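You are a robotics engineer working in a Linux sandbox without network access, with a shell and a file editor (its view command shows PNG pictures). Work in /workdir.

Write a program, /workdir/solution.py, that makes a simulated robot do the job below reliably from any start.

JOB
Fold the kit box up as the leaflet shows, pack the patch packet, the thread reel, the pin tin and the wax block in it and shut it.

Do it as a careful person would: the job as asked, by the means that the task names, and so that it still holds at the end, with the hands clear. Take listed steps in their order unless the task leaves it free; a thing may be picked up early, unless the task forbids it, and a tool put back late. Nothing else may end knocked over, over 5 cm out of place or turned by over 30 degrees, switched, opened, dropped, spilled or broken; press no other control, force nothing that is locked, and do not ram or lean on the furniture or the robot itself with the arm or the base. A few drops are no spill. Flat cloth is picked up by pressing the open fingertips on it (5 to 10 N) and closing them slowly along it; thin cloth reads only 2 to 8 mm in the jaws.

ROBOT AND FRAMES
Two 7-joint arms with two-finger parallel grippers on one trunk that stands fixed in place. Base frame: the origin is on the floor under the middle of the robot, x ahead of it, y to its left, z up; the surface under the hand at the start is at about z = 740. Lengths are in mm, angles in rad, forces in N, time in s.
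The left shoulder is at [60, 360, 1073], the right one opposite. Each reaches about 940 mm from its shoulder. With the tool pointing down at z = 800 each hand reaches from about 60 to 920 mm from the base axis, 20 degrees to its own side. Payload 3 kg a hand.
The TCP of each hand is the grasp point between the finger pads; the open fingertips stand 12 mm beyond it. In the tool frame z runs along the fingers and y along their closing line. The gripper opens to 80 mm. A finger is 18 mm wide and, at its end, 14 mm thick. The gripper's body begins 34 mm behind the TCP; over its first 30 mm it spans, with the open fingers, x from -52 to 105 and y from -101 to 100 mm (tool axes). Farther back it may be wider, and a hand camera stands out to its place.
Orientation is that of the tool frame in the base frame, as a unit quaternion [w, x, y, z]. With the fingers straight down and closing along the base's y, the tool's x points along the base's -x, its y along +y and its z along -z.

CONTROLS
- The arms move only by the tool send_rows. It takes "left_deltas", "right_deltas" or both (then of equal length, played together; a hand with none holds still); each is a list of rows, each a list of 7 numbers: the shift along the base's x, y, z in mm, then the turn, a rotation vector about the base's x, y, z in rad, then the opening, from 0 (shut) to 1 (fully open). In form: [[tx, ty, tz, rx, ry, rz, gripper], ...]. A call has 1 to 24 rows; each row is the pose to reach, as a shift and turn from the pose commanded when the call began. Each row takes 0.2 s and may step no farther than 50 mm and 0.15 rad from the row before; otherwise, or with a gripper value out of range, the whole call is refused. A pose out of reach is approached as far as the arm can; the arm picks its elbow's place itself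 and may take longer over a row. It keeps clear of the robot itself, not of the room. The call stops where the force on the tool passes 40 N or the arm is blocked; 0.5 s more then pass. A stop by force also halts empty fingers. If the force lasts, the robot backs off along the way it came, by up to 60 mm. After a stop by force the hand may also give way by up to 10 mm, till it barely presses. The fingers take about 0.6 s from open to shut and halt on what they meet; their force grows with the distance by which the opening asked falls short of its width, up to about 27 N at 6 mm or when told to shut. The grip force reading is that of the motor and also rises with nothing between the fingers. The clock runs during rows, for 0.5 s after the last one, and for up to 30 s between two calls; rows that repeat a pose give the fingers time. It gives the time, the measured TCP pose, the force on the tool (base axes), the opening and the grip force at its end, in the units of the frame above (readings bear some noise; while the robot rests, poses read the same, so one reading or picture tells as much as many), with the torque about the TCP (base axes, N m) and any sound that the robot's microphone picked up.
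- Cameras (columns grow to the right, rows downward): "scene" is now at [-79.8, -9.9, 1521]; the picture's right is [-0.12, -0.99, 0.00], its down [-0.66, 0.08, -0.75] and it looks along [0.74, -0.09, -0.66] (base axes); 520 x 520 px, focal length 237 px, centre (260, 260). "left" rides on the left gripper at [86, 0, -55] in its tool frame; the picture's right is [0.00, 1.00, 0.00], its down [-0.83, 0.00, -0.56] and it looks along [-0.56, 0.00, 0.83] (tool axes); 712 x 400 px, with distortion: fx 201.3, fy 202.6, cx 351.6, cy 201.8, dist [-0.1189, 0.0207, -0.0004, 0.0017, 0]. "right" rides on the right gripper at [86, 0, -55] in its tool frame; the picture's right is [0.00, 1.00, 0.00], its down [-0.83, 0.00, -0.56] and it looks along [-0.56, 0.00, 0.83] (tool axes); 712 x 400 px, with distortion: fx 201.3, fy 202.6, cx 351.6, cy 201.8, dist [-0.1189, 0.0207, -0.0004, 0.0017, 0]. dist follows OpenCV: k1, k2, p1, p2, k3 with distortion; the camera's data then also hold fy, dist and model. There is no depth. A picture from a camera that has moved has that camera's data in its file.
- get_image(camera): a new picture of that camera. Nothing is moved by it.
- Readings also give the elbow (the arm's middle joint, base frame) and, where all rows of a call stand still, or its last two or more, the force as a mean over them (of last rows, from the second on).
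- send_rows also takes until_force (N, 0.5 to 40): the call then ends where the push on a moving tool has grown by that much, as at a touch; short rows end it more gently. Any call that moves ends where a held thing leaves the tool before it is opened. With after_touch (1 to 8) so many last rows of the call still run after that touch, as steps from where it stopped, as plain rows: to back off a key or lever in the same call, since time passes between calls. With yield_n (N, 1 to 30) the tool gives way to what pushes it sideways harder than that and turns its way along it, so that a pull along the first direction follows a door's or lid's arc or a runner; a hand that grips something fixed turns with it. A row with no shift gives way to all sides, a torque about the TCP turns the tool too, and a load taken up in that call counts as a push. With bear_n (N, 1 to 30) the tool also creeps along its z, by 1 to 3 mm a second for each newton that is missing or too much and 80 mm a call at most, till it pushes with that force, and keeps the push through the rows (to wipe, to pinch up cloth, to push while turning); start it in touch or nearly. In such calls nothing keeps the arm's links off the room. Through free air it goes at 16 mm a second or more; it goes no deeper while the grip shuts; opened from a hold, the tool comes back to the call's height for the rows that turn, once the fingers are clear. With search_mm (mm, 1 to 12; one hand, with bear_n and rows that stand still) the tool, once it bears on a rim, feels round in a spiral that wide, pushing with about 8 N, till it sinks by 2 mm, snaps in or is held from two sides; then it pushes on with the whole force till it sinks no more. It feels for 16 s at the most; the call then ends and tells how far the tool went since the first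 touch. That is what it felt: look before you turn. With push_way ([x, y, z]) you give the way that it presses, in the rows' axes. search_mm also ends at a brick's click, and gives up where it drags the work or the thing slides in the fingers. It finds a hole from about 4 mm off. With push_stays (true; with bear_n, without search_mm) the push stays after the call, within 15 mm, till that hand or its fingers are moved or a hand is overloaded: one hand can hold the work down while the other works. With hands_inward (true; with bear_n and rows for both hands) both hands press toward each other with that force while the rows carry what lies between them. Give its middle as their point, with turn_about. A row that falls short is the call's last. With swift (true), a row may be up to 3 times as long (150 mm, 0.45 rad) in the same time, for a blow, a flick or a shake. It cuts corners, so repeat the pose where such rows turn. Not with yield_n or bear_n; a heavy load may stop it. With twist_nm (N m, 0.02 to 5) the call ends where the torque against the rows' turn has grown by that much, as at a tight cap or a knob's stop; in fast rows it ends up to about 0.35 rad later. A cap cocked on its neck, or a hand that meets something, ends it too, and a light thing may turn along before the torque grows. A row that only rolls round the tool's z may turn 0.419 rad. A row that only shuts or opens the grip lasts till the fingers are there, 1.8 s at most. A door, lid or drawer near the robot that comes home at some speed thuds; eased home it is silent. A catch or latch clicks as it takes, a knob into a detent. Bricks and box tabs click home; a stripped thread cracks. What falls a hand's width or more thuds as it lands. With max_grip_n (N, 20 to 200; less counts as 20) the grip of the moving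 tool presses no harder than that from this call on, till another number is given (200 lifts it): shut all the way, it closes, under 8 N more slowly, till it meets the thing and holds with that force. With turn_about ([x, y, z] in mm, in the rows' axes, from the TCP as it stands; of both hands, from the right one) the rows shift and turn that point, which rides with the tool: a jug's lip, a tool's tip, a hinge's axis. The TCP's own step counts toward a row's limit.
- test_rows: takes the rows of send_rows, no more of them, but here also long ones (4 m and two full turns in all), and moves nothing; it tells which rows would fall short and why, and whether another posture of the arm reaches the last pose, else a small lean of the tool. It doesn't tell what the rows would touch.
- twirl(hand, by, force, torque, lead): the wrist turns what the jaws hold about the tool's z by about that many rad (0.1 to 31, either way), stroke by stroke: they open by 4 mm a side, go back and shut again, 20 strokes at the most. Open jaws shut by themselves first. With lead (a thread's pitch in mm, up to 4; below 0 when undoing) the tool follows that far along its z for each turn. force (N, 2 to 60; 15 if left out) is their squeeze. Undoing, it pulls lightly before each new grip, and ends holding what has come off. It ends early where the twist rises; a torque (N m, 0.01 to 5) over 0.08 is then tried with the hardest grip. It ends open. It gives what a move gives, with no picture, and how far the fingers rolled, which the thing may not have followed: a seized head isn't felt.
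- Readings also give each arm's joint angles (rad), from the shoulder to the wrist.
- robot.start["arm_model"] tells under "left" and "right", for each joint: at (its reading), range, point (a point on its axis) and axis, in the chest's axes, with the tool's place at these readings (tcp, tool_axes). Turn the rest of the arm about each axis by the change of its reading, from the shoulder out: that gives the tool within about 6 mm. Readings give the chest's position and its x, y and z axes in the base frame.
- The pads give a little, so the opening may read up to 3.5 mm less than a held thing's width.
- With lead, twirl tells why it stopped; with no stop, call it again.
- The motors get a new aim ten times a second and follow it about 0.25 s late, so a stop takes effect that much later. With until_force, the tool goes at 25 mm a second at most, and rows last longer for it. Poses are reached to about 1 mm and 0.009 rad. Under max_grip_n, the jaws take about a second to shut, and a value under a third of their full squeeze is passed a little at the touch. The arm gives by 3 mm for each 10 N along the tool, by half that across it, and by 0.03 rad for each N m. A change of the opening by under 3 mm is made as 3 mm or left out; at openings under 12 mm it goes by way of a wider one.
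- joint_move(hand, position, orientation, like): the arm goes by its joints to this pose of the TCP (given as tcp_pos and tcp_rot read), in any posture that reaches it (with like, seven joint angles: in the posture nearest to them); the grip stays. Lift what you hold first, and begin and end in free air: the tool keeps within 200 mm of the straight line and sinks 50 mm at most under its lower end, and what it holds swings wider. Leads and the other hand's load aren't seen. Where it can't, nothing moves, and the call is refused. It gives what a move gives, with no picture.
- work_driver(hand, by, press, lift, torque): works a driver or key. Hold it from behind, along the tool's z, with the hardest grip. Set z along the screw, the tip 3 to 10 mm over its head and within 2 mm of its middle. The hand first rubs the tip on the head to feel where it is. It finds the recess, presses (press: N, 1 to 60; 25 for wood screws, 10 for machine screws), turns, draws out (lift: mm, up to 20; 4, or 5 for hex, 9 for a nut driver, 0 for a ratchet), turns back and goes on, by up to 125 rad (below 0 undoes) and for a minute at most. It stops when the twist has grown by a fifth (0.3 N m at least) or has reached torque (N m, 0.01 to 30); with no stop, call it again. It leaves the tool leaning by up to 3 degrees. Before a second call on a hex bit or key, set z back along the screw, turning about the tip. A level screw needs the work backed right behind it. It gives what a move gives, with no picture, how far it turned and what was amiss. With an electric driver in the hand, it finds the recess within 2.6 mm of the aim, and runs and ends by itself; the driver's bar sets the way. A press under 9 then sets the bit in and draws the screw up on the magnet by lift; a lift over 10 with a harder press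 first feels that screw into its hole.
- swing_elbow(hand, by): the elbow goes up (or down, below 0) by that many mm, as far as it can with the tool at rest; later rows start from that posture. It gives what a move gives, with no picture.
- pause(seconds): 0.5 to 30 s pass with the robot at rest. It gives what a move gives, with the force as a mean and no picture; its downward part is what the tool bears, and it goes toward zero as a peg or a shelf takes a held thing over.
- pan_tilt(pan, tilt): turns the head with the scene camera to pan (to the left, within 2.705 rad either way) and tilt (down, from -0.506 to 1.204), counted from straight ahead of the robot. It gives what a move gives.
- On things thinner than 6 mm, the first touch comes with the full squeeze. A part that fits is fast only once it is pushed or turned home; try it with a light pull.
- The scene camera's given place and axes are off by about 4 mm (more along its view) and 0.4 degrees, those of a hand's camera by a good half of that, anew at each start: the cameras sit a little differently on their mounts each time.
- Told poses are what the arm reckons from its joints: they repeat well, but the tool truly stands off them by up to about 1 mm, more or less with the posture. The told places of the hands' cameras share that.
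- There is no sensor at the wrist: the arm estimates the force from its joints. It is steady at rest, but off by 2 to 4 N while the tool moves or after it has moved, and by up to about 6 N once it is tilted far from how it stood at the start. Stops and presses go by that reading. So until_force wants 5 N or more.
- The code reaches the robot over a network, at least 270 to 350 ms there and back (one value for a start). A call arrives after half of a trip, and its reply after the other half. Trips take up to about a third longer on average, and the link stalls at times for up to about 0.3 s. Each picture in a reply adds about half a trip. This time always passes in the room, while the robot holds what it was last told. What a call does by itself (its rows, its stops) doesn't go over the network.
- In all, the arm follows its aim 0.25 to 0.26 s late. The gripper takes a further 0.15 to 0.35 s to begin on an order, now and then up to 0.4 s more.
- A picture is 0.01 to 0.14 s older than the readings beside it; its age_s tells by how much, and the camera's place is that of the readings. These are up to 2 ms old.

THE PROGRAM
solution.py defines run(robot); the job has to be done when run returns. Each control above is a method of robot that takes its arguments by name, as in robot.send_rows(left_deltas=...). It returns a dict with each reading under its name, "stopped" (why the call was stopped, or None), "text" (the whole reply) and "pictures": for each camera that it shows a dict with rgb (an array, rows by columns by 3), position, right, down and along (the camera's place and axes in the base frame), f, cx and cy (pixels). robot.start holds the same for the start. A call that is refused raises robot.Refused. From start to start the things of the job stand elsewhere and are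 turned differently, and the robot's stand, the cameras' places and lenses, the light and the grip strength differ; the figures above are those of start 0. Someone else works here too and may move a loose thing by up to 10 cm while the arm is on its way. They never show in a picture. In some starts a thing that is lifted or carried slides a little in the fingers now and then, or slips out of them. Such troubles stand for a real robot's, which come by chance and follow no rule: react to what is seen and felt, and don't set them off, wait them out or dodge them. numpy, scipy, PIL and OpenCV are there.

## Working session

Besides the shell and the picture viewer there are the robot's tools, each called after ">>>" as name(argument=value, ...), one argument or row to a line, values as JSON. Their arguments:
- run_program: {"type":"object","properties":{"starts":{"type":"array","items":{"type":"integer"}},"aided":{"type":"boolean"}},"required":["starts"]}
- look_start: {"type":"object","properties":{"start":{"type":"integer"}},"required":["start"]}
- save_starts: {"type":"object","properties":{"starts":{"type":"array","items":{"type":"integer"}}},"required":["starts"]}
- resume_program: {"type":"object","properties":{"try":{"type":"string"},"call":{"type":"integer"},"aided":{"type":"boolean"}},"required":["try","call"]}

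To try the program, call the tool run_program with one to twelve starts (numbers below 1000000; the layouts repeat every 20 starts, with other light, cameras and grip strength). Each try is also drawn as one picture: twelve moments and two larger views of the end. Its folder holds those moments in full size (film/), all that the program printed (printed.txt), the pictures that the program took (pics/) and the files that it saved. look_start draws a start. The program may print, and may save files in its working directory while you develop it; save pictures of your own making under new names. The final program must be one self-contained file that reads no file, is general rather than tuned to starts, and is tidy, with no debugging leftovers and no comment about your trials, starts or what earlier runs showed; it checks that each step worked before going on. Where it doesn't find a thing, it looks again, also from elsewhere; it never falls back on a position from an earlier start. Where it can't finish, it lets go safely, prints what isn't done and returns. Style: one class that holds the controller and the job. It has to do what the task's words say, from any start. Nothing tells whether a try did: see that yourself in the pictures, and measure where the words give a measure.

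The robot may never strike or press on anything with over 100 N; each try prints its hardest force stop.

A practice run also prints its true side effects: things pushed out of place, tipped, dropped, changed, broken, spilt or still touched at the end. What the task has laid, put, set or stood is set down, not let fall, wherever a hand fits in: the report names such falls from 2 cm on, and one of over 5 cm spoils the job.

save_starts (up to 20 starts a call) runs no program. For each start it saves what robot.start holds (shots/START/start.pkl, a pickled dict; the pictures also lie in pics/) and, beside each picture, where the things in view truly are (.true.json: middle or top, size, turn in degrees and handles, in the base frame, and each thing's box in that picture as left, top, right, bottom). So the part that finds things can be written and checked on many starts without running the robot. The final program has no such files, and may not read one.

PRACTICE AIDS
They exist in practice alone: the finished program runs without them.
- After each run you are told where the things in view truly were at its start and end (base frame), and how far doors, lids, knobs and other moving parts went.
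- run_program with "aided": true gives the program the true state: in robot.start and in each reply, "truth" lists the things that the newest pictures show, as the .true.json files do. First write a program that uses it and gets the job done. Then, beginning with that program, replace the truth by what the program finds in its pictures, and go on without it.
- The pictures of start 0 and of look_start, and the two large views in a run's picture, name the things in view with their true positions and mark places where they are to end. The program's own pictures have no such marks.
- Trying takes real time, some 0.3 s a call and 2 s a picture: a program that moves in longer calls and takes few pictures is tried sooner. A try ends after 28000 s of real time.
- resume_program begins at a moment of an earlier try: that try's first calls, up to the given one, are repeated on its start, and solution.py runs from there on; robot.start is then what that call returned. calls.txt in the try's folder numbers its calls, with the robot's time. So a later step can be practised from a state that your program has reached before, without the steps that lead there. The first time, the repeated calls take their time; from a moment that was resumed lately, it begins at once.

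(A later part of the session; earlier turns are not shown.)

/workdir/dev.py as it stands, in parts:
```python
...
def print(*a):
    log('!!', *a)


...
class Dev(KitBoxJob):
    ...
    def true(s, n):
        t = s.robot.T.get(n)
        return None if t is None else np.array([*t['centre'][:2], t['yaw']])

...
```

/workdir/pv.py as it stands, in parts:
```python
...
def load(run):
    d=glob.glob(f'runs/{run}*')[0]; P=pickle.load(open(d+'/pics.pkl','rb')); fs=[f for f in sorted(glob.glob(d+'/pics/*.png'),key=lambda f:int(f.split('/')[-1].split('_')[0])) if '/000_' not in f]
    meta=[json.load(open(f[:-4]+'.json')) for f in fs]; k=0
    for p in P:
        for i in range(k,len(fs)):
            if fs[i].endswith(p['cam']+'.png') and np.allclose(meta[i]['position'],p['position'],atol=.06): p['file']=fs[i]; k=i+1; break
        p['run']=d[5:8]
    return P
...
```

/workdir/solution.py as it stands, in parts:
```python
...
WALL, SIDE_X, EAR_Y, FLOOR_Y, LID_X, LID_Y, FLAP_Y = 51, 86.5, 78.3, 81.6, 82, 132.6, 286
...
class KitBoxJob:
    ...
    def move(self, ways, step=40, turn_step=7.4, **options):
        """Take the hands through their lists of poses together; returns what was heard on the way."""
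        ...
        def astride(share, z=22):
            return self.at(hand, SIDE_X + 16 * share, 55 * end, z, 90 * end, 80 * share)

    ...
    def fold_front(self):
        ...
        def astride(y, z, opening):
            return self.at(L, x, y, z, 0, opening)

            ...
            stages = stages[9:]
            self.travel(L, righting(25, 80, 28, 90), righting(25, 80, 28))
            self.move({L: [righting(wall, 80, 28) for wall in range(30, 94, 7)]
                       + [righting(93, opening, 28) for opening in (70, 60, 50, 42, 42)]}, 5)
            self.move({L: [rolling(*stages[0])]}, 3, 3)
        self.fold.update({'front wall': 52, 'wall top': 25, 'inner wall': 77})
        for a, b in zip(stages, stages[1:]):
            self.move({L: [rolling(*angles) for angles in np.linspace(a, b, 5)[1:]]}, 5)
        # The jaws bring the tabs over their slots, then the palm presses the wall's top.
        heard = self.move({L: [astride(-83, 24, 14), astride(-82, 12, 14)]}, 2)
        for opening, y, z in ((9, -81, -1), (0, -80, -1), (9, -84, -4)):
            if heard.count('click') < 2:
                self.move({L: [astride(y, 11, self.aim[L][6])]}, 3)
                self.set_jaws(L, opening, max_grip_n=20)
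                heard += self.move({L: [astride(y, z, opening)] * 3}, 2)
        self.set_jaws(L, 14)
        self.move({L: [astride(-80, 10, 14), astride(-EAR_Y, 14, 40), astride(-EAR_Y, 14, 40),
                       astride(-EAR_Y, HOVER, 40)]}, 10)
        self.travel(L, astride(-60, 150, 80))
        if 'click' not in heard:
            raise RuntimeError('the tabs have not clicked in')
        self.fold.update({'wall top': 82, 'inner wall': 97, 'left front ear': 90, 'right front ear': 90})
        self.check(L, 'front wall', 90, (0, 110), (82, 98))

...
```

```bash
cd /workdir && cat dev.py mk.py G; cat pv.py
```

```text
# ---- development only ----
import pickle, base64, zlib, time, inspect, traceback
np.set_printoptions(precision=1, suppress=True, linewidth=250)
STATE, OPT = '@STATE@', '@OPT@'
LOG, MOV = open('log.txt', 'w'), open('moves.txt', 'w')


def log(*a, to=(LOG, MOV)):
    for f in to:
        f.write(' '.join(' '.join(map(str, a)).replace('[ ', '[').replace('. ', ' ').replace('.]', ']').split()) + '\n'); f.flush()


def print(*a):
    log('!!', *a)


def short(n):
    return ''.join(w[0] for w in n.split()).upper()


class Spy:
    def __init__(s, robot):
        s.robot, s.start, s.Refused, s.T, s.t, s.last = robot, robot.start, robot.Refused, {}, robot.start['t'], []
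        s.note(robot.start)

    def note(s, r):
        s.t = r.get('t', s.t)
        s.last = r.get('truth', s.last)
        s.T.update({t['name']: t for t in s.last})

    def __getattr__(s, name):
        def call(**k):
            r = getattr(s.robot, name)(**k)
            s.note(r)
            return r
        return call


class Dev(KitBoxJob):
    pics, states, sends, tag = [], [], [], ''

    def true(s, n):
        t = s.robot.T.get(n)
        return None if t is None else np.array([*t['centre'][:2], t['yaw']])

    def folds(s):
        return ' '.join(f"{short(t['name'][8:])}{t['now']:.0f}" for t in s.robot.last if t['name'].startswith('kit box ') and abs(t.get('now', 0)) > 2)

    def err(s, p, n, sym=360):
        t = s.true(n)
        if t is None or p is None:
            return None
        e = p - t
        e[2] = (e[2] + sym / 2) % sym - sym / 2
        return e

    def where(s):
        return '<'.join(f'{f.function}:{f.lineno}' for f in [f for f in inspect.stack(0)[2:9] if f.function not in ('move', 'fly', 'travel', 'rise', 'attempt', 'run', 'look', 'view', 'picture', 'set_jaws')][:2])

    def send(s, rows, options):
        super().send(rows, options)
        r, o = s.reply, []
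        box = s.true('kit box') if s.robot.last else s.box
        box = np.zeros(3) if box is None else box
        B = turn([0, 0, -box[2]])
        for h in (L, R):
            if h in rows or s.pins[h]:
                m = s.measured(h)
                o.append(f"{h[0]}{local(m[:3] + tool_axes(m) @ TIP, box)} e{(B @ (m - s.aim[h])[:3])} F{(B @ s.force(h)).round()} w{r[h + '_width']}")
                if h in rows and (np.abs(m - s.aim[h])[:3].max() > 12 or np.abs(m - s.aim[h])[3:6].max() > 4) and not r['stopped']:
                    log('  off', s.where(), h, (m - s.aim[h])[:6], to=[LOG])
        s.sends.append(dict(tag=s.tag, where=s.where(), t=r['t'], hands=list(rows), q={h: r[h + '_joint angles'] for h in (L, R)}, aim={h: s.aim[h].copy() for h in (L, R)},
                            m={h: s.measured(h) for h in (L, R)}, stop=r['stopped'], now={t['name']: t.get('now') for t in s.robot.last}))
        log(f"{r['t']:.1f}", s.where(), *o, r['stopped'] or '', r.get('heard') or '', '|', box, s.folds(), to=[MOV])
        if r['stopped'] or r.get('heard'):
            log('  ', f"{r['t']:.1f}", s.where(), (r['stopped'] or '')[:60], r.get('heard') or '', to=[LOG])

    def stand_by(s, hand, pose):
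        t = s.robot.t
        super().stand_by(hand, pose)
        log('  stand_by', hand, f'{s.robot.t - t:.1f}s elbow {s.elbow_out(hand):.0f}', np.array(s.reply[hand + '_joint angles']), (s.measured(hand) - s.aim[hand])[:6], s.reply['stopped'] or '', to=[MOV])

    def pin(s, hand, *a, **k):
        super().pin(hand, *a, **k)
        log(f'  elb {s.elbow_out(L):.0f}/{s.elbow_out(R):.0f}', to=[MOV])

    def state(s):
        return pickle.dumps({k: v for k, v in s.__dict__.items() if k not in ('robot', 'reply', 'bare', 'clutter')})

    def picture(s, camera):
        p = super().picture(camera)
        s.pics.append(dict(cam=camera, tag=s.tag, where=s.where(), position=p['position'], state=s.state(), T=dict(s.robot.T), seen=[t['name'] for t in s.robot.last],
                           reply={k: v for k, v in s.reply.items() if k not in ('pictures', 'text', 'truth')}))
        return p

    def fit(s, *a, **k):
        r = super().fit(*a, **k)
        s.share = r[1]
        return r

    def fit_box(s, view, place, *a):
        ok = super().fit_box(view, place, *a)
        e = s.err(s.box, 'kit box')
        bad = not ok or (e is not None and (np.abs(e[:2]).max() > 3 or abs(e[2]) > 1.5))
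        log(f'  p{len(s.pics) - 1} box', e if e is not None else s.box, f'{s.share:.2f}', '' if ok else 'NOFIT', to=(LOG, MOV) if bad else [MOV])
        if OPT.get('trust') and e is not None and s.mount[L].any() and (not ok or np.abs(e).max() > 3):
            s.box, ok = s.true('kit box'), True
        return ok

    def angle(s, view, panel, *a):
        seen, t = super().angle(view, panel, *a), s.robot.T.get('kit box ' + panel, {}).get('now')
        log(f'  p{len(s.pics) - 1} {short(panel)} {seen:.0f}/{t}')
        if OPT.get('trust') and t is not None:
            seen = s.fold[panel] = t
        return seen

    def fit_thing(s, view, name, place, *a):
        r = super().fit_thing(view, name, place, *a)
        log(f'  p{len(s.pics) - 1} {name} fit', s.err(r[0], name, THINGS[name]['symmetry']), f'{r[1]:.2f}', to=[MOV])
        return r

    def find_thing(s, views, name, *a):
        ok = super().find_thing(views, name, *a)
        e = s.err(s.things.get(name), name, THINGS[name]['symmetry'])
        bad = not ok or (e is not None and (np.abs(e[:2]).max() > 3 or (abs(e[2]) > 6 and name[0] == 'p')))
        log(f'  p{len(s.pics) - 1} {name}', s.things.get(name), e, '' if ok else 'NOT SEEN', to=(LOG, MOV) if bad else [MOV])
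        return ok

    def seat(s, view, name, grip):
        r, t, m = super().seat(view, name, grip), s.robot.T.get(name), s.measured(L)
        log(f'  p{len(s.pics) - 1} seat {r:.1f} {s.share:.2f}', '' if t is None else (np.array(t['centre']) - m[:3]) @ tool_axes(m), '' if t is None else t['tilt'])
        return r

    def attempt(s, step, *a, **k):
        s.tag = step.__name__ + ' ' + ' '.join(map(str, a))
        s.states.append(dict(tag=s.tag, t=s.robot.t, index=s.index, state=s.state(), more=dict(bare=s.bare, clutter=s.clutter)))
        pickle.dump(s.states, open('states.pkl', 'wb'))
        if s.index == OPT.get('stop'):
            raise SystemExit
        log(f'#{s.index} t={s.robot.t:.0f} {s.tag}')
        ok = super().attempt(step, *a, **{**k, **OPT.get('attempt', {})})
        s.index += 1
        if step.__name__ == 'calibrate':
            log('   mount', s.mount[a[0]], s.err(s.box, 'kit box'), f'{s.share:.2f}')
        elif step.__name__ == 'pack' and s.robot.last:
            log('  ', *[f"{n[:3]}{local((*t['centre'][:2], t['centre'][2]), s.true('kit box'))} y{wrap(t['yaw'] - s.true('kit box')[2]):.0f} t{t['tilt']}" for n, t in s.robot.T.items() if n in THINGS and s.in_box(t['centre'])])
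        elif step.__name__ != 'rest':
            log('  ', s.true('kit box') if s.robot.last else s.box, s.folds())
        pickle.dump(s.pics, open('pics.pkl', 'wb'))
        return ok

    index = 0

    def steps(s):
        return super().steps()[s.index:]


def run(robot):
    job = Dev(Spy(robot))
    if STATE:
        job.__dict__.update(pickle.loads(zlib.decompress(base64.b64decode(STATE))))
    try:
        exec(OPT.get('code', 'job.run()'), globals(), dict(job=job))
    except SystemExit:
        pass
    except Exception:
        LOG.write(''.join(traceback.format_exc().splitlines(True)[-9:]))
    pickle.dump(job.pics, open('pics.pkl', 'wb'))
    pickle.dump(job.sends, open('sends.pkl', 'wb'))
    LOG.flush()
"""mk.py [trust] [stop=N] [tries=N] [from=RUN:INDEX] [code=FILE] -> solution.py (dev build)"""
import sys,glob,pickle,base64,zlib
opt={}; state=''
for a in sys.argv[1:]:
    k,_,v=a.partition('=')
    if k=='trust': opt[k]=1
    elif k=='stop': opt[k]=int(v)
    elif k=='tries': opt['attempt']={'tries':int(v)}
    elif k=='code': opt[k]=open(v).read()
    elif k=='from':
        run,i=v.split(':'); d=glob.glob(f'runs/{run}*')[0]; S=[s for s in pickle.load(open(d+'/states.pkl','rb')) if s['index']==int(i)][0]
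        st={**pickle.loads(S['state']),**S['more'],'index':int(i)}; state=base64.b64encode(zlib.compress(pickle.dumps(st))).decode()
        call=[l.split() for l in open(d+'/calls.txt')]; c=min(call,key=lambda l:abs(float(l[1])-S['t']))
        print('resume',d[5:],'call',c,S['tag'],S['t'])
m=open('main.py').read(); m=m[:m.index('def run(robot)')]
open('solution.py','w').write(m+open('dev.py').read().replace("'@STATE@'",repr(state)).replace("'@OPT@'",repr(opt)))
#!/bin/bash
# G [run] : log ; G run from to : moves between patterns
d=$(ls -d /workdir/runs/${1}* | tail -1)
if [ -z "$2" ]; then cut -c1-200 $d/log.txt | sed 's/<<module>:1//; s/ (the readings are from after the stop)//; s/; the commanded pose is now the measured one//' | awk '{printf "%s%s", (/^#|^!!|Trace|File|Error/ ? "\n" : " ; "), $0}'; echo
else sed -n "/$2/,/${3:-zzzz}/p" $d/moves.txt | sed 's/<<module>:1//; s/ (the readings are from after the stop)//; s/; the commanded pose is now the measured one//; s/\[ /[/g; s/ \]/]/g' | python3 -c "
import sys,re
last={}; lb=None
for l in sys.stdin:
    l=l.rstrip()
    if ' | ' in l or l.endswith('|'):
        a,b=l.rsplit('|',1); m=re.match(r' *(\[.*?\])(.*)',b); box,rest=(m[1],m[2]) if m else ('',b); o=[]
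        if box!=lb: o.append(box); lb=box
        for k,v in re.findall(r'([A-Z]+)(-?\d+)',rest):
            if k not in last or abs(last[k]-int(v))>1: o.append(k+v); last[k]=int(v)
        a=re.sub(r'(?<=\d)\.\d(?=[ \]])','',a) if '${R:-}' else a
        a=re.sub(r'<\w+:\d+','',a)
        l=a+'| '+' '.join(o)
    print(l[:220])
"; fi
"""pv.py run picks [cols] [scale] [w]: program's pictures (undistorted) with the believed model; also a loader"""
import sys,glob,pickle,json,numpy as np,cv2,ov,ds
from main import *
def load(run):
    d=glob.glob(f'runs/{run}*')[0]; P=pickle.load(open(d+'/pics.pkl','rb')); fs=[f for f in sorted(glob.glob(d+'/pics/*.png'),key=lambda f:int(f.split('/')[-1].split('_')[0])) if '/000_' not in f]
    meta=[json.load(open(f[:-4]+'.json')) for f in fs]; k=0
    for p in P:
        for i in range(k,len(fs)):
            if fs[i].endswith(p['cam']+'.png') and np.allclose(meta[i]['position'],p['position'],atol=.06): p['file']=fs[i]; k=i+1; break
        p['run']=d[5:8]
    return P
def job(p,cls=KitBoxJob):
    c=ds.load(p['file']); j=cls(ds.Rb({**p['reply'],'pictures':{p['cam']:c}})); j.__dict__.update(pickle.loads(p['state'])); return j,c
def tbox(p): t=p['T']['kit box']; return np.array([*t['centre'][:2],t['yaw']])
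if __name__=='__main__':
    a=sys.argv; P=load(a[1]); cols=int(a[3]) if len(a)>3 else 3; sc=float(a[4]) if len(a)>4 else .55; ims=[]
    for i in map(int,a[2].split(',')):
        p=P[i]; j,c=job(p); v=j.view(p['cam']); im=cv2.convertScaleAbs(ov.undist(c,p['cam']),alpha=1.25)
        if len(a)>5: ov.wire(im,v,j.box_solids())
        im=cv2.resize(im[:560,130:970] if p['cam']!='scene' else np.pad(im[110:670],((0,0),(30,30),(0,0))),None,fx=sc,fy=sc,interpolation=cv2.INTER_AREA); cv2.putText(im,f"{i} {p['tag']}",(5,14),0,.45,(0,0,255),1); ims.append(im)
    while len(ims)%cols: ims.append(ims[0]*0)
    cv2.imwrite('v/a.png',np.vstack([np.hstack(ims[i:i+cols]) for i in range(0,len(ims),cols)]))
```

```bash
cd /workdir; ./G 045_start7 '^#9' '^#10' | cut -c1-200 | tail -75
```

```text
525.3 lift_edge:1000 l[16.6 -213.1 129.7] e[-0.3 -0.2 -0.3] F[-1 -0 -0] w0.0 r[-52.8 95.7 3] e[-1.2 -0.1 8.1] F[0 3 20] w79.2 | 
p42 box [-1.8 0.1 -0.9] 0.86
p42 IW 26/22.2
527.9 fold_front:1179 l[16.2 -235.6 13.9] e[-0 -0.3 -0.1] F[-0 -1 0] w42.0 r[-52.9 95.7 3] e[-1.2 -0.1 8.1] F[0 2 21] w79.2 | 
530.0 fold_front:1180 l[16.3 -222.5 4.7] e[-0.1 -0.2 -0.3] F[-1 0 1] w42.0 r[-53 95.6 3] e[-1.3 -0.2 8.1] F[0 3 21] w79.2 | 
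531.7 fold_front:1190 l[16.1 -217 15.8] e[-0.4 -0.1 -0.4] F[0 -0 1] w41.7 r[-53 95.6 3] e[-1.3 -0.2 8.1] F[0 3 20] w79.2 | IW24 WT6
534.1 fold_front:1190 l[16.7 -201.7 42.5] e[-0 -0.1 -0.3] F[0 -2 0] w41.8 r[-53 95.6 3] e[-1.3 -0.2 8.1] F[0 3 20] w79.2 | IW35 WT11 FW10
537.6 fold_front:1190 l[16.8 -159.9 79.1] e[-0.6 0.2 0.4] F[-1 -3 2] w41.7 r[-52.9 95.6 3] e[-1.3 -0.2 8.1] F[-1 2 20] w79.2 | IW41 WT14 FW38 LS90
540.0 fold_front:1190 l[17.1 -122.5 89.8] e[-0.8 -0.4 0.7] F[0 -2 2] w41.8 r[-52.9 95.6 3] e[-1.3 -0.2 8.1] F[-0 2 20] w79.2 | FW63 LFE88
542.5 fold_front:1190 l[17.5 -90.7 84.9] e[-0.9 -0.4 0.8] F[-1 -1 4] w41.9 r[-52.9 95.6 3] e[-1.3 -0.2 8.1] F[-1 2 20] w79.2 | IW43 FW84 RFE90
544.2 fold_front:1190 l[17.6 -76.2 72.6] e[-1 -0 1.1] F[-1 -0 4] w41.9 r[-53 95.5 3] e[-1.3 -0.3 8.1] F[-0 2 21] w79.2 | IW52 WT18 FW90 LFE90
546.1 fold_front:1190 l[17.8 -69.6 59.6] e[-1 -0.5 1.3] F[-1 -3 6] w34.6 r[-53 95.5 3] e[-1.3 -0.3 8.1] F[-0 3 20] w79.2 | WT22 IW68
547.8 fold_front:1190 l[17.9 -69.7 50.6] e[-0.8 -0.3 1.8] F[0 -1 5] w34.9 r[-53 95.5 3] e[-1.3 -0.3 8.1] F[-0 2 20] w79.2 | WT24 IW85
549.5 fold_front:1190 l[18.4 -70.5 40.9] e[-0.3 0.4 1.3] F[-0 1 5] w31.9 r[-53 95.5 3] e[-1.3 -0.3 8.1] F[-1 2 21] w79.2 | IW104
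551.2 fold_front:1190 l[18.8 -73.2 34] e[0.1 0.7 2] F[-0 2 4] w24.2 r[-53 95.5 3] e[-1.3 -0.3 8.1] F[-1 2 21] w79.2 | IW124 WT21 FW88
553.7 fold_front:1190 l[18.6 -73.9 29.5] e[-0 1.9 1.7] F[-2 5 3] w19.2 r[-52.8 96.1 2.9] e[-1.1 -0.7 8] F[-0 2 21] w79.3 | [503 -133 180] IW135 FW90
555.5 fold_front:1190 l[19.7 -74.5 28.5] e[-0.2 3.8 2.9] F[-2 8 4] w16.0 r[-54.3 94.9 2.9] e[-1 -1 8] F[-0 1 20] w79.3 | [503 -133 179] WT26
559.5 fold_front:1192 l[19.8 -75.8 14.1] e[0.9 1.2 2.1] F[1 -0 1] w14.4 r[-55 97.1 3.2] e[-0.7 -2.8 8.3] F[-1 -1 1] w79.6 stopped in row 10 (left hand): the held thing left the tool | [502 -129 179] I
560.5 fold_front:1192 l[19.9 -75.9 13.8] e[0 1.1 1.8] F[2 1 4] w14.3 r[-54.2 97.1 3] e[-0.8 -2.7 8.1] F[-1 -4 20] w79.6 | [503 -129 179]
561.6 fold_front:1195 l[19.5 -75.7 13.3] e[-0.4 0.3 2.3] F[3 -1 4] w14.4 r[-54.2 97.1 3] e[-0.8 -2.7 8.1] F[-1 -4 20] w79.6 | 
563.9 fold_front:1196 l[19.4 -77.2 12.3] e[-0.4 -1.2 1.3] F[2 -4 4] w10.9 r[-54.2 97.2 3] e[-0.8 -2.6 8.1] F[-1 -3 20] w79.6 | WT52
565.3 fold_front:1196 l[19.4 -77.5 12.3] e[-0.4 -1.5 1.3] F[2 -5 4] w10.4 r[-54.2 97.2 3] e[-0.8 -2.6 8.1] F[-1 -3 20] w79.6 | WT54
567.8 fold_front:1197 l[18.9 -77.6 10.6] e[-0.9 -1.6 11.6] F[8 -13 29] w10.3 r[-54.2 97.3 3] e[-0.8 -2.5 8.1] F[-2 -3 19] w79.6 | IW120 WT57
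569.7 fold_front:1195 l[18.9 -77.4 10.5] e[-0.9 -2.4 -0.5] F[3 -7 3] w10.1 r[-54.3 97.5 3] e[-0.9 -2.3 8.1] F[-1 -3 20] w79.6 | 
571.4 fold_front:1196 l[19 -78.3 10.6] e[-0.8 -2.2 -0.4] F[2 -6 1] w9.0 r[-54.4 97 3] e[-1 -1.8 8.1] F[-1 -1 20] w79.6 | [503 -130 179]
572.7 fold_front:1196 l[19 -78.2 10.6] e[-0.8 -2.1 -0.4] F[2 -6 1] w9.0 r[-54.5 97.1 2.9] e[-1.1 -1.7 8] F[-1 -1 20] w79.6 | WT59
575.2 fold_front:1197 l[18.9 -78.1 10.4] e[-0.9 -2.1 11.4] F[8 -13 28] w9.0 r[-54.5 97.1 2.9] e[-1.1 -1.7 8] F[-2 -1 19] w79.6 | 
577.1 fold_front:1195 l[18.8 -78.4 10.6] e[-1 1.6 -0.4] F[-2 7 0] w9.0 r[-54.5 97 2.9] e[-1.1 -1.8 8] F[-1 -2 20] w79.6 | 
579.6 fold_front:1196 l[19 -77.9 10.8] e[-0.9 2.2 -0.2] F[-2 4 0] w10.2 r[-54.5 96.9 2.9] e[-1.1 -1.9 8] F[-1 -1 21] w79.6 | IW122 WT56
582.5 fold_front:1197 l[19 -77.9 9.6] e[-0.8 2.2 13.6] F[4 -3 32] w10.4 r[-54.5 96.9 2.9] e[-1.1 -1.9 8] F[-2 -2 20] w79.6 | IW109 WT69
585.2 fold_front:1198 l[18.9 -78.4 10.4] e[-0.9 1.6 14.4] F[-1 1 2] w14.5 r[-54.5 96.9 2.9] e[-1.1 -1.9 8] F[-1 -2 20] w79.6 | IW115 WT61
588.9 fold_front:1199 l[19.6 -74.3 105.1] e[-0.3 -0 0.1] F[-0 0 0] w40.4 r[-54.5 97 2.9] e[-1.1 -1.8 8] F[-1 -1 20] w79.6 | IW77 WT36 RFE88 FW52 LFE88
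590.1 fold_front:1201 l[18.7 -56.1 150.5] e[-1.2 -0.2 0.5] F[-0 -1 0] w80.0 r[-54.5 97 2.9] e[-1.1 -1.8 8] F[-1 -2 20] w79.6 | 
!! fold_front : the tabs have not clicked in
592.1 let_go:1304 l[19.2 -56.2 170] e[-0.7 -0.2 0] F[1 -2 0] w80.0 r[-54.5 97 2.9] e[-1.1 -1.8 8] F[-1 -2 21] w79.6 | 
594.0 let_go:1304 r[-54 99.4 14.8] e[-0.7 0.6 -0.1] F[-1 -0 0] w79.6 | 
595.5 let_go:1306 r[-53.4 99.2 129.9] e[-0 0.3 -0.1] F[-1 -0 -0] w79.6 | 
597.5 set_up:373 r[-21.5 279.8 149.4] e[0.4 0.4 -0.6] F[-0 -2 -1] w79.6 | 
599.4 set_up:375 l[19.8 -215.1 130] e[-0.4 0.8 0] F[1 0 0] w50.0 | 
p43 box [-1.2 0.2 0.1] 0.90
601.1 stand_by:325 r[-21.7 276.1 149.5] e[0.1 0.9 -0.5] F[-2 0 -1] w79.6 | 
stand_by right 1.7s elbow 67 [-1.6 1.2 1.6 2.4 -1.3 1.3 -2.4] [-0.1 -0.9 -0.5 0.2 -0.1 -0.1]
603.8 pin:356 r[-53.9 96.5 104.3] e[0.1 1.9 -0.7] F[-1 -1 -0] w79.6 | 
605.7 pin:356 r[-54.6 93.4 105.4] e[-0.7 -1.2 0.4] F[-1 1 -1] w79.6 | 
607.4 pin:357 r[-54.3 93.1 11.7] e[-0.3 -1.5 -0.3] F[-1 0 -0] w79.6 | 
610.9 pin:361 r[-54.7 93 3.1] e[-0.6 -1.7 5.9] F[4 1 16] w79.6 | 
612.2 pin:364 r[-54.9 93 3] e[-0.8 -1.7 8.4] F[2 2 20] w79.7 | 
elb 46/78
p44 box [-1.3 0.2 -0.3] 0.90
615.2 fold_front:1184 l[18.5 -84.4 33.3] e[-0.4 0.2 0.2] F[-0 -1 1] w79.8 r[-54.9 92.9 3] e[-0.8 -1.8 8.4] F[3 2 21] w79.7 | 
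619.1 fold_front:1185 l[18.5 -66.4 51.7] e[-0.5 -0.8 0.2] F[-1 -4 -0] w49.7 r[-54.9 92.9 3] e[-0.8 -1.8 8.4] F[2 1 19] w79.7 | FW82
622.6 fold_front:1187 l[18.5 -70.8 40.7] e[-0.4 0 1.1] F[-1 -2 1] w30.2 r[-54.9 92.9 3] e[-0.8 -1.8 8.4] F[2 2 20] w79.7 | WT41 IW90 FW86 RFE90
624.3 fold_front:1190 l[18.6 -73 33.7] e[-0.4 0.6 1.7] F[-1 0 2] w25.2 r[-54.9 92.9 3] e[-0.8 -1.8 8.4] F[2 1 20] w79.7 | IW101 WT46 LFE90
626.0 fold_front:1190 l[18.1 -75.8 28.4] e[-0.8 0.8 0.6] F[-1 0 3] w19.8 r[-54.9 92.7 3] e[-0.8 -2 8.4] F[1 1 20] w79.6 | IW112 WT50 FW89
628.7 fold_front:1190 l[18.2 -78.4 26.4] e[-0.6 1.2 0.8] F[-1 2 2] w14.4 r[-55 92.6 3] e[-0.9 -2.1 8.4] F[1 1 20] w79.6 | IW121 WT53
631.6 fold_front:1192 l[17.9 -81.2 13] e[-1 1 1] F[0 2 3] w14.5 r[-55.1 92.3 3] e[-1 -2.4 8.4] F[1 -0 20] w79.7 | FW91 WT58
632.8 fold_front:1195 l[17.8 -80.9 11.6] e[-1.1 0.3 0.6] F[0 0 2] w14.4 r[-55.1 92.3 3] e[-1 -2.4 8.4] F[1 0 20] w79.7 | 
634.7 fold_front:1196 l[18.1 -78.8 12] e[-0.8 1.4 1] F[-2 3 1] w9.4 r[-55 92.5 2.9] e[-0.9 -3.1 8.3] F[1 -1 20] w79.6 | [503 -129 179]
637.3 fold_front:1197 l[17.9 -78.6 9.6] e[-0.9 1.6 10.6] F[4 -6 24] w9.8 r[-54.9 92.6 2.9] e[-0.8 -3.1 8.3] F[-0 -1 18] w79.6 | IW111 WT69
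639.2 fold_front:1195 l[17.9 -78.8 10.1] e[-0.9 0.4 -0.9] F[-1 -0 1] w9.3 r[-55 92.5 2.9] e[-0.9 -3.1 8.3] F[1 -0 20] w79.6 | IW116 WT64
641.6 fold_front:1196 l[18.1 -78.8 12] e[-0.8 0.5 1] F[-1 0 0] w9.1 r[-55 92.5 3.1] e[-0.9 -3.1 8.5] F[1 -0 20] w79.6 | WT62
643.0 fold_front:1196 l[18.1 -78.8 12] e[-0.8 0.5 1] F[-1 0 0] w9.1 r[-55 92.5 3.1] e[-0.9 -3.1 8.5] F[1 -0 20] w79.6 | 
645.5 fold_front:1197 l[17.9 -78.6 10.2] e[-0.9 0.6 11.2] F[4 -8 24] w9.1 r[-55 92.6 2.9] e[-0.9 -3.1 8.3] F[-0 -1 18] w79.6 | 
647.4 fold_front:1195 l[18.5 -78.6 11.4] e[-0.3 2.6 0.4] F[-4 7 0] w9.1 r[-54.5 92.9 3.1] e[-0.4 -4.7 8.5] F[0 -4 19] w79.7 | [503 -127 179] IW118
650.7 fold_front:1196 l[18.4 -78.6 11] e[-0.4 2.6 0] F[-1 0 1] w9.1 r[-54.5 93 2.9] e[-0.4 -4.6 8.3] F[1 -4 18] w79.7 | IW120 WT59
653.6 fold_front:1197 l[18.2 -77.9 9.6] e[-0.6 2.3 13.6] F[3 -2 27] w9.6 r[-54.5 93.7 2.9] e[-0.4 -4.9 8.3] F[1 -4 18] w79.6 | [503 -126 179] IW111 WT69
655.8 fold_front:1198 l[17.9 -78.1 10] e[-0.9 2.1 14] F[-0 -1 4] w14.5 r[-54.6 93.8 2.9] e[-0.5 -4.8 8.3] F[3 -4 19] w79.6 | WT65
660.3 fold_front:1199 l[18.5 -74.6 104.9] e[-0.2 -0.2 -0.1] F[1 -0 1] w40.4 r[-54.7 93.9 2.9] e[-0.6 -4.7 8.3] F[2 -4 19] w79.5 | IW77 WT39 RFE88 FW52 LFE88
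662.1 fold_front:1201 l[18.2 -56.1 150.4] e[-0.8 0.1 0.4] F[0 -1 2] w80.0 r[-54.7 93.9 2.9] e[-0.6 -4.7 8.3] F[2 -4 19] w79.5 | 
!! fold_front : the tabs have not clicked in
664.0 let_go:1304 l[17.9 -55.9 170.8] e[-1.1 0.3 0.8] F[-0 -0 -0] w80.0 r[-54.7 93.9 2.9] e[-0.6 -4.7 8.3] F[2 -4 19] w79.5 | 
666.0 let_go:1304 r[-53.9 95 15] e[0.2 -1.7 0.4] F[-2 -2 1] w79.6 | [503 -128 179]
667.5 let_go:1306 r[-54.3 95.5 130.4] e[-0.3 -1.1 0.4] F[-1 -0 -1] w79.6 | 
[503 -128 179] LBE-38 IW77 WT39 LS91 RFE88 FW52 LFE88 RS92
#10 t=668 rest right
```

```bash
cd /workdir && ls runs | tail -30 | tr '\n' ' '; for r in 045_start17 044_start3; do echo == $r; ./G $r '^#9' '^#10' | grep -E 'fold_front:11(9[0-9]|8[4-9])|!!|box' | sed -E 's/ r\[[^|]*w[0-9.]+//' | cut -c1-170 | tail -42; done
```

```text
022_start10 023_start10 024_start10 025_start10 026_start10 027_start10 028_start10 029_start10 030_start10 031_start10 032_start10 033_start10 034_start10 035_start10 036_start10 037_start10 038_start10 039_start10 040_start10 041_start10 042_start10 043_start10 044_start16 044_start2 044_start3 044_start7 045_start16 045_start17 045_start2 045_start7 == 045_start17
477.1 fold_front:1190 l[18.6 -76.6 72.3] e[0 -0.5 0.8] F[-3 -2 2] w42.0 | IW56 WT17 FW90 RFE90 LFE90 RS90
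479.4 fold_front:1190 l[18.9 -69.1 59.7] e[0.2 -0.1 1.4] F[-4 -2 4] w34.2 | WT19 IW72
481.1 fold_front:1190 l[19 -69.8 50.2] e[0.3 -0.4 1.4] F[-2 0 4] w34.5 | IW92
483.2 fold_front:1190 l[19.3 -70 40.8] e[0.7 0.8 1.2] F[-2 2 3] w31.6 | IW110
484.9 fold_front:1190 l[19.1 -72.1 33.9] e[0.5 1.6 1.9] F[-2 2 3] w25.5 | IW126 WT17 FW88
486.5 fold_front:1190 l[20.5 -72.8 30] e[0.6 2.5 2.2] F[-3 4 4] w20.6 | [501 -133 179] IW136 FW90
488.8 fold_front:1190 l[20.6 -73.6 28.6] e[0.8 3.6 3] F[-4 9 3] w17.1 | [501 -132 179] IW134 WT24
491.6 fold_front:1192 l[21.3 -74.8 16.1] e[1.4 4 4.1] F[-2 7 7] w14.8 | [501 -131 179] IW128 WT42
493.1 fold_front:1195 l[20.8 -75.2 13.9] e[1.9 2.6 2.9] F[-2 0 1] w14.8 stopped in row 1 (left hand): the held thing left the tool | [500 -131 179] IW126 WT45
494.3 fold_front:1195 l[20.4 -75.7 13] e[0.6 2.2 2] F[0 5 3] w14.5 | [501 -131 179]
495.5 fold_front:1196 l[20.1 -77.2 12] e[0.2 0.7 1] F[-1 2 3] w11.0 | IW123 WT53
496.8 fold_front:1196 l[20.1 -77.5 11.8] e[0.2 0.4 0.8] F[-1 2 2] w10.4 | WT55
499.2 fold_front:1197 l[19.4 -77.4 10.8] e[-0.4 0.6 11.8] F[6 -6 28] w10.7 | IW115 WT62
502.2 fold_front:1195 l[19.5 -78.2 11] e[-0.3 -1.2 0] F[-2 2 -1] w9.0 stopped in row 5 (left hand): the held thing left the tool | IW119
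503.3 fold_front:1195 l[19.5 -78.3 11] e[-0.3 -1.3 0] F[-2 -1 -1] w9.0 | 
504.5 fold_front:1196 l[19.6 -78.1 11] e[-0.2 -1.1 0] F[-2 -1 -0] w9.0 | 
505.8 fold_front:1196 l[19.6 -78.1 11] e[-0.2 -1.1 0] F[-1 -1 -0] w9.0 | WT60
508.2 fold_front:1197 l[19.6 -78 10.9] e[-0.2 -1 11.9] F[5 -11 28] w9.0 | 
510.0 fold_front:1195 l[19.4 -78.1 11] e[-0.4 2.9 0] F[-4 10 -0] w9.0 | 
512.2 fold_front:1196 l[19.4 -77.5 11.3] e[-0.4 3.5 0.3] F[-0 4 0] w10.7 | IW121 WT56
513.4 fold_front:1196 l[19.4 -77.5 11.2] e[-0.4 3.5 0.2] F[-0 4 0] w10.4 | 
515.2 fold_front:1197 l[19.5 -77.4 11.2] e[-0.3 2.6 15.2] F[-1 1 1] w10.1 stopped in row 4 (left hand): the held thing left the tool | [501 -130 179] WT58
517.8 fold_front:1197 l[19.4 -77.1 10.1] e[-0.4 2.8 14.1] F[2 -2 30] w11.0 | IW108 WT70
520.3 fold_front:1198 l[19.6 -77.6 10.9] e[-0.1 2.3 14.9] F[-2 3 0] w14.5 | IW114 WT62
524.0 fold_front:1199 l[20.3 -74.5 104.8] e[0.5 -0.2 -0.2] F[-2 1 -1] w40.3 | IW77 WT37 RFE88 FW52 LFE88
!! fold_front : the tabs have not clicked in
p38 box [-1.6 1.2 0.1] 0.86
p39 box [-1.9 1.5 -0.3] 0.88
549.2 fold_front:1184 l[18.9 -84.9 32.2] e[-0.5 1.1 -0.9] F[0 -0 2] w79.8 | 
553.1 fold_front:1185 l[19.8 -66.3 51.8] e[0.2 0.7 0.3] F[-0 -1 2] w42.0 | FW86
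556.1 fold_front:1187 l[18.9 -71.2 39.9] e[-0.7 1 0.3] F[-3 -2 1] w29.3 | WT42 IW93
557.7 fold_front:1190 l[18.8 -73.6 32.4] e[-0.7 1.4 0.4] F[-2 2 1] w24.9 | IW105 WT46 RFE90 LFE90
559.3 fold_front:1190 l[18.7 -76.6 27.8] e[-0.8 1.3 0] F[-3 2 0] w19.7 | IW115 FW89 WT51
561.0 fold_front:1190 l[19.1 -78.6 26.1] e[-0.4 2.2 0.5] F[-1 2 1] w13.9 | IW122 WT54
563.9 fold_front:1192 l[18.5 -80.9 14.4] e[-0.9 2.6 2.4] F[-2 6 4] w14.5 | IW120 WT59
565.0 fold_front:1195 l[19.2 -79.9 12.2] e[-0.3 1.6 1.2] F[-3 4 3] w14.2 | [502 -130 179]
566.6 fold_front:1196 l[19.5 -77.7 12.3] e[-0.9 2.8 1.3] F[-3 7 1] w10.1 | [503 -129 179]
569.1 fold_front:1197 l[19.8 -77.4 8.9] e[-0.6 3.1 9.9] F[4 -0 23] w9.9 click, click | IW100 WT80
571.6 fold_front:1198 l[20 -77.9 9.2] e[-0.4 2.6 10.2] F[-2 -0 -1] w13.6 | 
575.3 fold_front:1199 l[20 -76.9 104.9] e[-0.5 1 -0.1] F[-1 -1 -2] w39.7 | 
p40 box [-1.4 -0.6 0.1] 0.90
#10 t=576 draw_box_on
== 044_start3
p48 box [-0.1 -1.7 0.2] 0.86
p49 box [-0 -1.5 0.1] 0.88
p50 box [-0.3 -1.5 -0.7] 0.90
!! fold_front : the tabs have not clicked in
p51 box [1.2 0.1 0.1] 0.80
p52 box [-0.5 0.1 -0.2] 0.89
p53 box [-1.1 -0.5 0.2] 0.77
#10 t=691 draw_box_on
```

```bash
cd /workdir && ./G 044_start3 '^#9' '^#10' | sed -E 's/ r\[[^|]*w[0-9.]+//' | grep -E 'fold_front|!!' | cut -c1-150 | tail -32; echo; grep -l click runs/0[34]*/moves.txt 2>/dev/null; for r in 040 041 042 043; do echo == $r;  ./G $r '^#9' '^#10' | sed -E 's/ r\[[^|]*w[0-9.]+//' | grep -B5 click | cut -c1-150; done
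```

```text
599.3 fold_front:1156 l[19.2 -158.2 79] e[0 -0.1 0.3] F[-1 -2 1] w42.0 | IW42 WT12 FW39 LS90
601.8 fold_front:1156 l[18.8 -120.8 89.9] e[-0.1 -0.7 0.8] F[-0 -4 1] w42.0 | FW64 RFE88 LFE88
604.3 fold_front:1156 l[18.7 -88.7 84.8] e[-0.1 -0.4 0.7] F[0 -3 3] w42.2 | IW44 FW85
605.9 fold_front:1156 l[18.5 -75.2 71.8] e[-0.1 -1 0.3] F[2 -3 3] w41.6 | IW54 WT19 FW90 RFE90 LFE90 RS90
608.3 fold_front:1156 l[18.6 -67.5 59.8] e[-0 -0.5 1.5] F[-0 -3 4] w36.5 | WT27 IW63
610.0 fold_front:1156 l[18.6 -66.8 51.4] e[0 0.6 2.6] F[-1 1 6] w33.6 | WT29 IW78
612.2 fold_front:1156 l[18.9 -68.3 41.4] e[0.3 0.7 1.8] F[1 2 5] w30.8 | IW99
614.4 fold_front:1156 l[18.9 -71.5 33.2] e[0.3 0.3 1.2] F[0 1 5] w24.5 | IW120 WT26 FW88
616.6 fold_front:1156 l[18.7 -73.2 29.2] e[0 1.5 1.4] F[1 5 4] w18.8 | IW132 FW90
619.3 fold_front:1156 l[18.8 -74.9 27.7] e[0.2 2.8 2.1] F[-4 7 3] w14.8 | IW130 WT34
622.5 fold_front:1157 l[19.1 -77 11.4] e[0.5 3.3 5.4] F[1 6 10] w14.8 | [501 -130 179] IW124 WT50
624.8 fold_front:1162 l[19.3 -76.6 9.6] e[0.8 3.7 10.6] F[4 4 24] w14.4 | IW106 WT70
627.0 fold_front:1162 l[19.4 -76.3 9.6] e[0.8 -0.9 10.6] F[9 -10 29] w11.8 | 
629.6 fold_front:1162 l[19.3 -76.1 9.6] e[0.7 4.1 12.6] F[4 4 29] w13.7 | 
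631.7 fold_front:1162 l[19.1 -76.6 9.6] e[0.6 -1.2 12.6] F[10 -12 34] w11.6 | 
633.8 fold_front:1162 l[19 -76.2 9.6] e[0.5 4.1 14.6] F[5 1 34] w14.4 | 
635.8 fold_front:1162 l[19 -76.5 9.5] e[0.5 -1.1 14.5] F[7 -13 38] w11.4 | 
638.1 fold_front:1163 l[19.3 -77 10.5] e[0.7 -1.6 15.5] F[-1 2 2] w14.4 | IW112 WT64
641.8 fold_front:1164 l[19.2 -74.3 105.1] e[0.6 -0.6 0.1] F[-1 1 1] w40.3 | IW75 WT40 RFE87 FW52 LFE87
643.1 fold_front:1166 l[18.7 -55.8 150.9] e[0.3 -0.4 0.9] F[0 1 -0] w80.0 | 
!! fold_front : the tabs have not clicked in
666.5 fold_front:1150 l[18 -84.4 33.3] e[-0.2 0.2 0.2] F[2 3 2] w79.6 | 
670.4 fold_front:1151 l[18.4 -65.6 51] e[0.1 -1 -0.5] F[1 -0 -1] w46.2 | [501 -131 179] FW84 RFE89 LFE89
673.2 fold_front:1153 l[18.6 -69.4 40.6] e[0.4 0.3 1] F[1 1 2] w32.7 | WT44 IW85 FW86
674.9 fold_front:1156 l[18.3 -72.1 33.1] e[0.1 0.4 1.1] F[1 2 4] w25.3 | IW98 WT50
676.5 fold_front:1156 l[18.4 -75.1 29] e[0.2 0.4 1.2] F[-0 2 3] w19.9 | IW110 WT52 FW89
679.0 fold_front:1156 l[17.8 -78.3 26.3] e[-0.4 0.2 0.7] F[1 3 4] w13.5 | IW119 WT57
682.3 fold_front:1157 l[18.1 -80 10.7] e[-0 3 4.7] F[0 7 9] w14.1 | [501 -130 179] WT61
684.5 fold_front:1162 l[18.9 -79.6 8.5] e[-0.1 3.4 9.5] F[1 3 21] w13.1 click, click | [502 -130 179] IW99 WT82
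686.0 fold_front:1163 l[18.9 -79.6 8.5] e[-0.1 3.4 9.5] F[2 3 21] w13.1 | 
689.7 fold_front:1164 l[19.3 -77.1 105.7] e[0.1 -0.7 0.7] F[0 1 0] w40.5 | WT80
690.9 fold_front:1166 l[19.1 -58 150.7] e[-0.1 0.1 0.7] F[-0 0 0] w80.0 | 

runs/041_start10/moves.txt
runs/044_start3/moves.txt
runs/045_start17/moves.txt
runs/045_start7/moves.txt
== 040
== 041
580.9 fold_front:1098<<module>:5 l[19.7 -77.8 28.1] e[0.6 0.2 0.3] F[-3 4 -3] w18.5 | IW114 WT52 FW89
583.3 fold_front:1098<<module>:5 l[20.7 -80.1 26.8] e[0.6 0.7 1.2] F[-1 6 -2] w13.3 | [506 -125 177] IW122 WT55
586.5 fold_front:1099<<module>:5 l[20.7 -81.7 10.4] e[0.6 3.8 4.4] F[-2 12 4] w14.1 | [506 -124 177] IW119 WT60
589.2 fold_front:1102<<module>:5 l[20.8 -81.3 9.5] e[0.7 4.1 9.5] F[1 7 16] w13.4 | IW111 WT68
591.3 fold_front:1102<<module>:5 l[20.8 -81.2 9.3] e[0.7 4.2 12.3] F[4 5 23] w13.3 | WT71
593.4 fold_front:1102<<module>:5 l[20.6 -80.7 7.3] e[0.6 4.7 13.3] F[4 5 26] w12.8 click, click | IW91 WT89
== 042
== 043
```

```bash
cd /workdir && python3 - <<'E'
import json,glob
d=glob.glob('shots/7/pics/*scene*.true.json') or glob.glob('shots/7/*.true.json')
print(d)
t=json.load(open(d[0]))
t=t if isinstance(t,list) else t.get('things',t)
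for x in t:
    if x['name'].startswith('kit box'): print({k:v for k,v in x.items() if k not in('box',)})
E
```

```text
['shots/7/pics/000_scene.true.json']
{'name': 'kit box', 'centre': [437.0, -201.0, 741.0], 'size': [173.0, 163.0, 3.0], 'yaw': -179.0, 'tilt': 0, 'foot_top_z': [740.0, 743.0]}
{'name': 'kit box inside', 'top': [437.0, -203.0, 743.0], 'size': [146.0, 126.0], 'yaw': -179.0}
{'name': 'kit box left side', 'centre': [549.0, -198.0, 741.0], 'moves': 'turns', 'axis': [0.02, -1.0, 0.0], 'pivot': [523.0, -199.0, 741.0], 'now': 0.0, 'shut_open': [90.0, 0.0]}
{'name': 'kit box left front ear', 'centre': [546.0, -91.0, 741.0], 'handles': [[536.0, -68.0, 741.0]], 'moves': 'turns', 'axis': [1.0, 0.02, 0.0], 'pivot': [548.0, -120.0, 741.0], 'now': -0.0, 'shut_open': [90.0, 0.0]}
{'name': 'kit box front wall', 'centre': [434.0, -94.0, 741.0], 'moves': 'turns', 'axis': [1.0, 0.02, 0.0], 'pivot': [435.0, -119.0, 741.0], 'now': -0.0, 'shut_open': [90.0, 0.0]}
{'name': 'kit box wall top', 'centre': [434.0, -65.0, 741.0], 'moves': 'turns', 'axis': [1.0, 0.02, 0.0], 'pivot': [434.0, -68.0, 741.0], 'now': -0.0, 'shut_open': [90.0, 0.0]}
{'name': 'kit box inner wall', 'centre': [433.0, -36.0, 741.0], 'handles': [[433.0, -19.0, 741.0]], 'moves': 'turns', 'axis': [1.0, 0.02, 0.0], 'pivot': [434.0, -62.0, 741.0], 'now': -0.0, 'shut_open': [90.0, 0.0]}
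{'name': 'kit box left back ear', 'centre': [551.0, -305.0, 741.0], 'handles': [[542.0, -327.0, 741.0]], 'moves': 'turns', 'axis': [-1.0, -0.02, 0.0], 'pivot': [552.0, -276.0, 741.0], 'now': 0.0, 'shut_open': [90.0, 0.0]}
{'name': 'kit box back wall', 'centre': [439.0, -308.0, 741.0], 'moves': 'turns', 'axis': [-1.0, -0.02, 0.0], 'pivot': [439.0, -282.0, 741.0], 'now': -0.0, 'shut_open': [90.0, 0.0]}
```

```bash
cd /workdir && cp main.py old/main_v3.py && python3 - <<'E'
s=open('main.py').read()
a=s.index("        # The jaws bring the tabs over their slots, then the palm presses the wall's top.")
b=s.index("        self.move({L: [astride(-80, 10, 14), astride(-EAR_Y, 14, 40)")
s=s[:a]+'''        # The inner finger holds the tabs over their slots while the palm presses the wall's top.
        heard = self.move({L: [astride(-83, 24, 14)]}, 2)
        for y, z in ((-85, 0), (-88, -3), (-91, -4), (-86, -4)):
            if 'click' not in heard:
                self.move({L: [astride(y, 17, 14)]}, 2)
                self.move({L: [astride(y, 12, 14)]}, 2)
                heard += self.move({L: [astride(y, 5, 14)]}, 2)
                heard += self.move({L: [astride(y, z, 14)] * 3}, 2)
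                self.move({L: [astride(y, 12, 14)]}, 3)
'''+s[b:]
open('main.py','w').write(s)
E
python3 mk.py trust tries=1 stop=10 from=045_start7:9
```

```text
resume 045_start7 call ['210', '474.0', 's', 'send_rows'] fold_front  474.0
```

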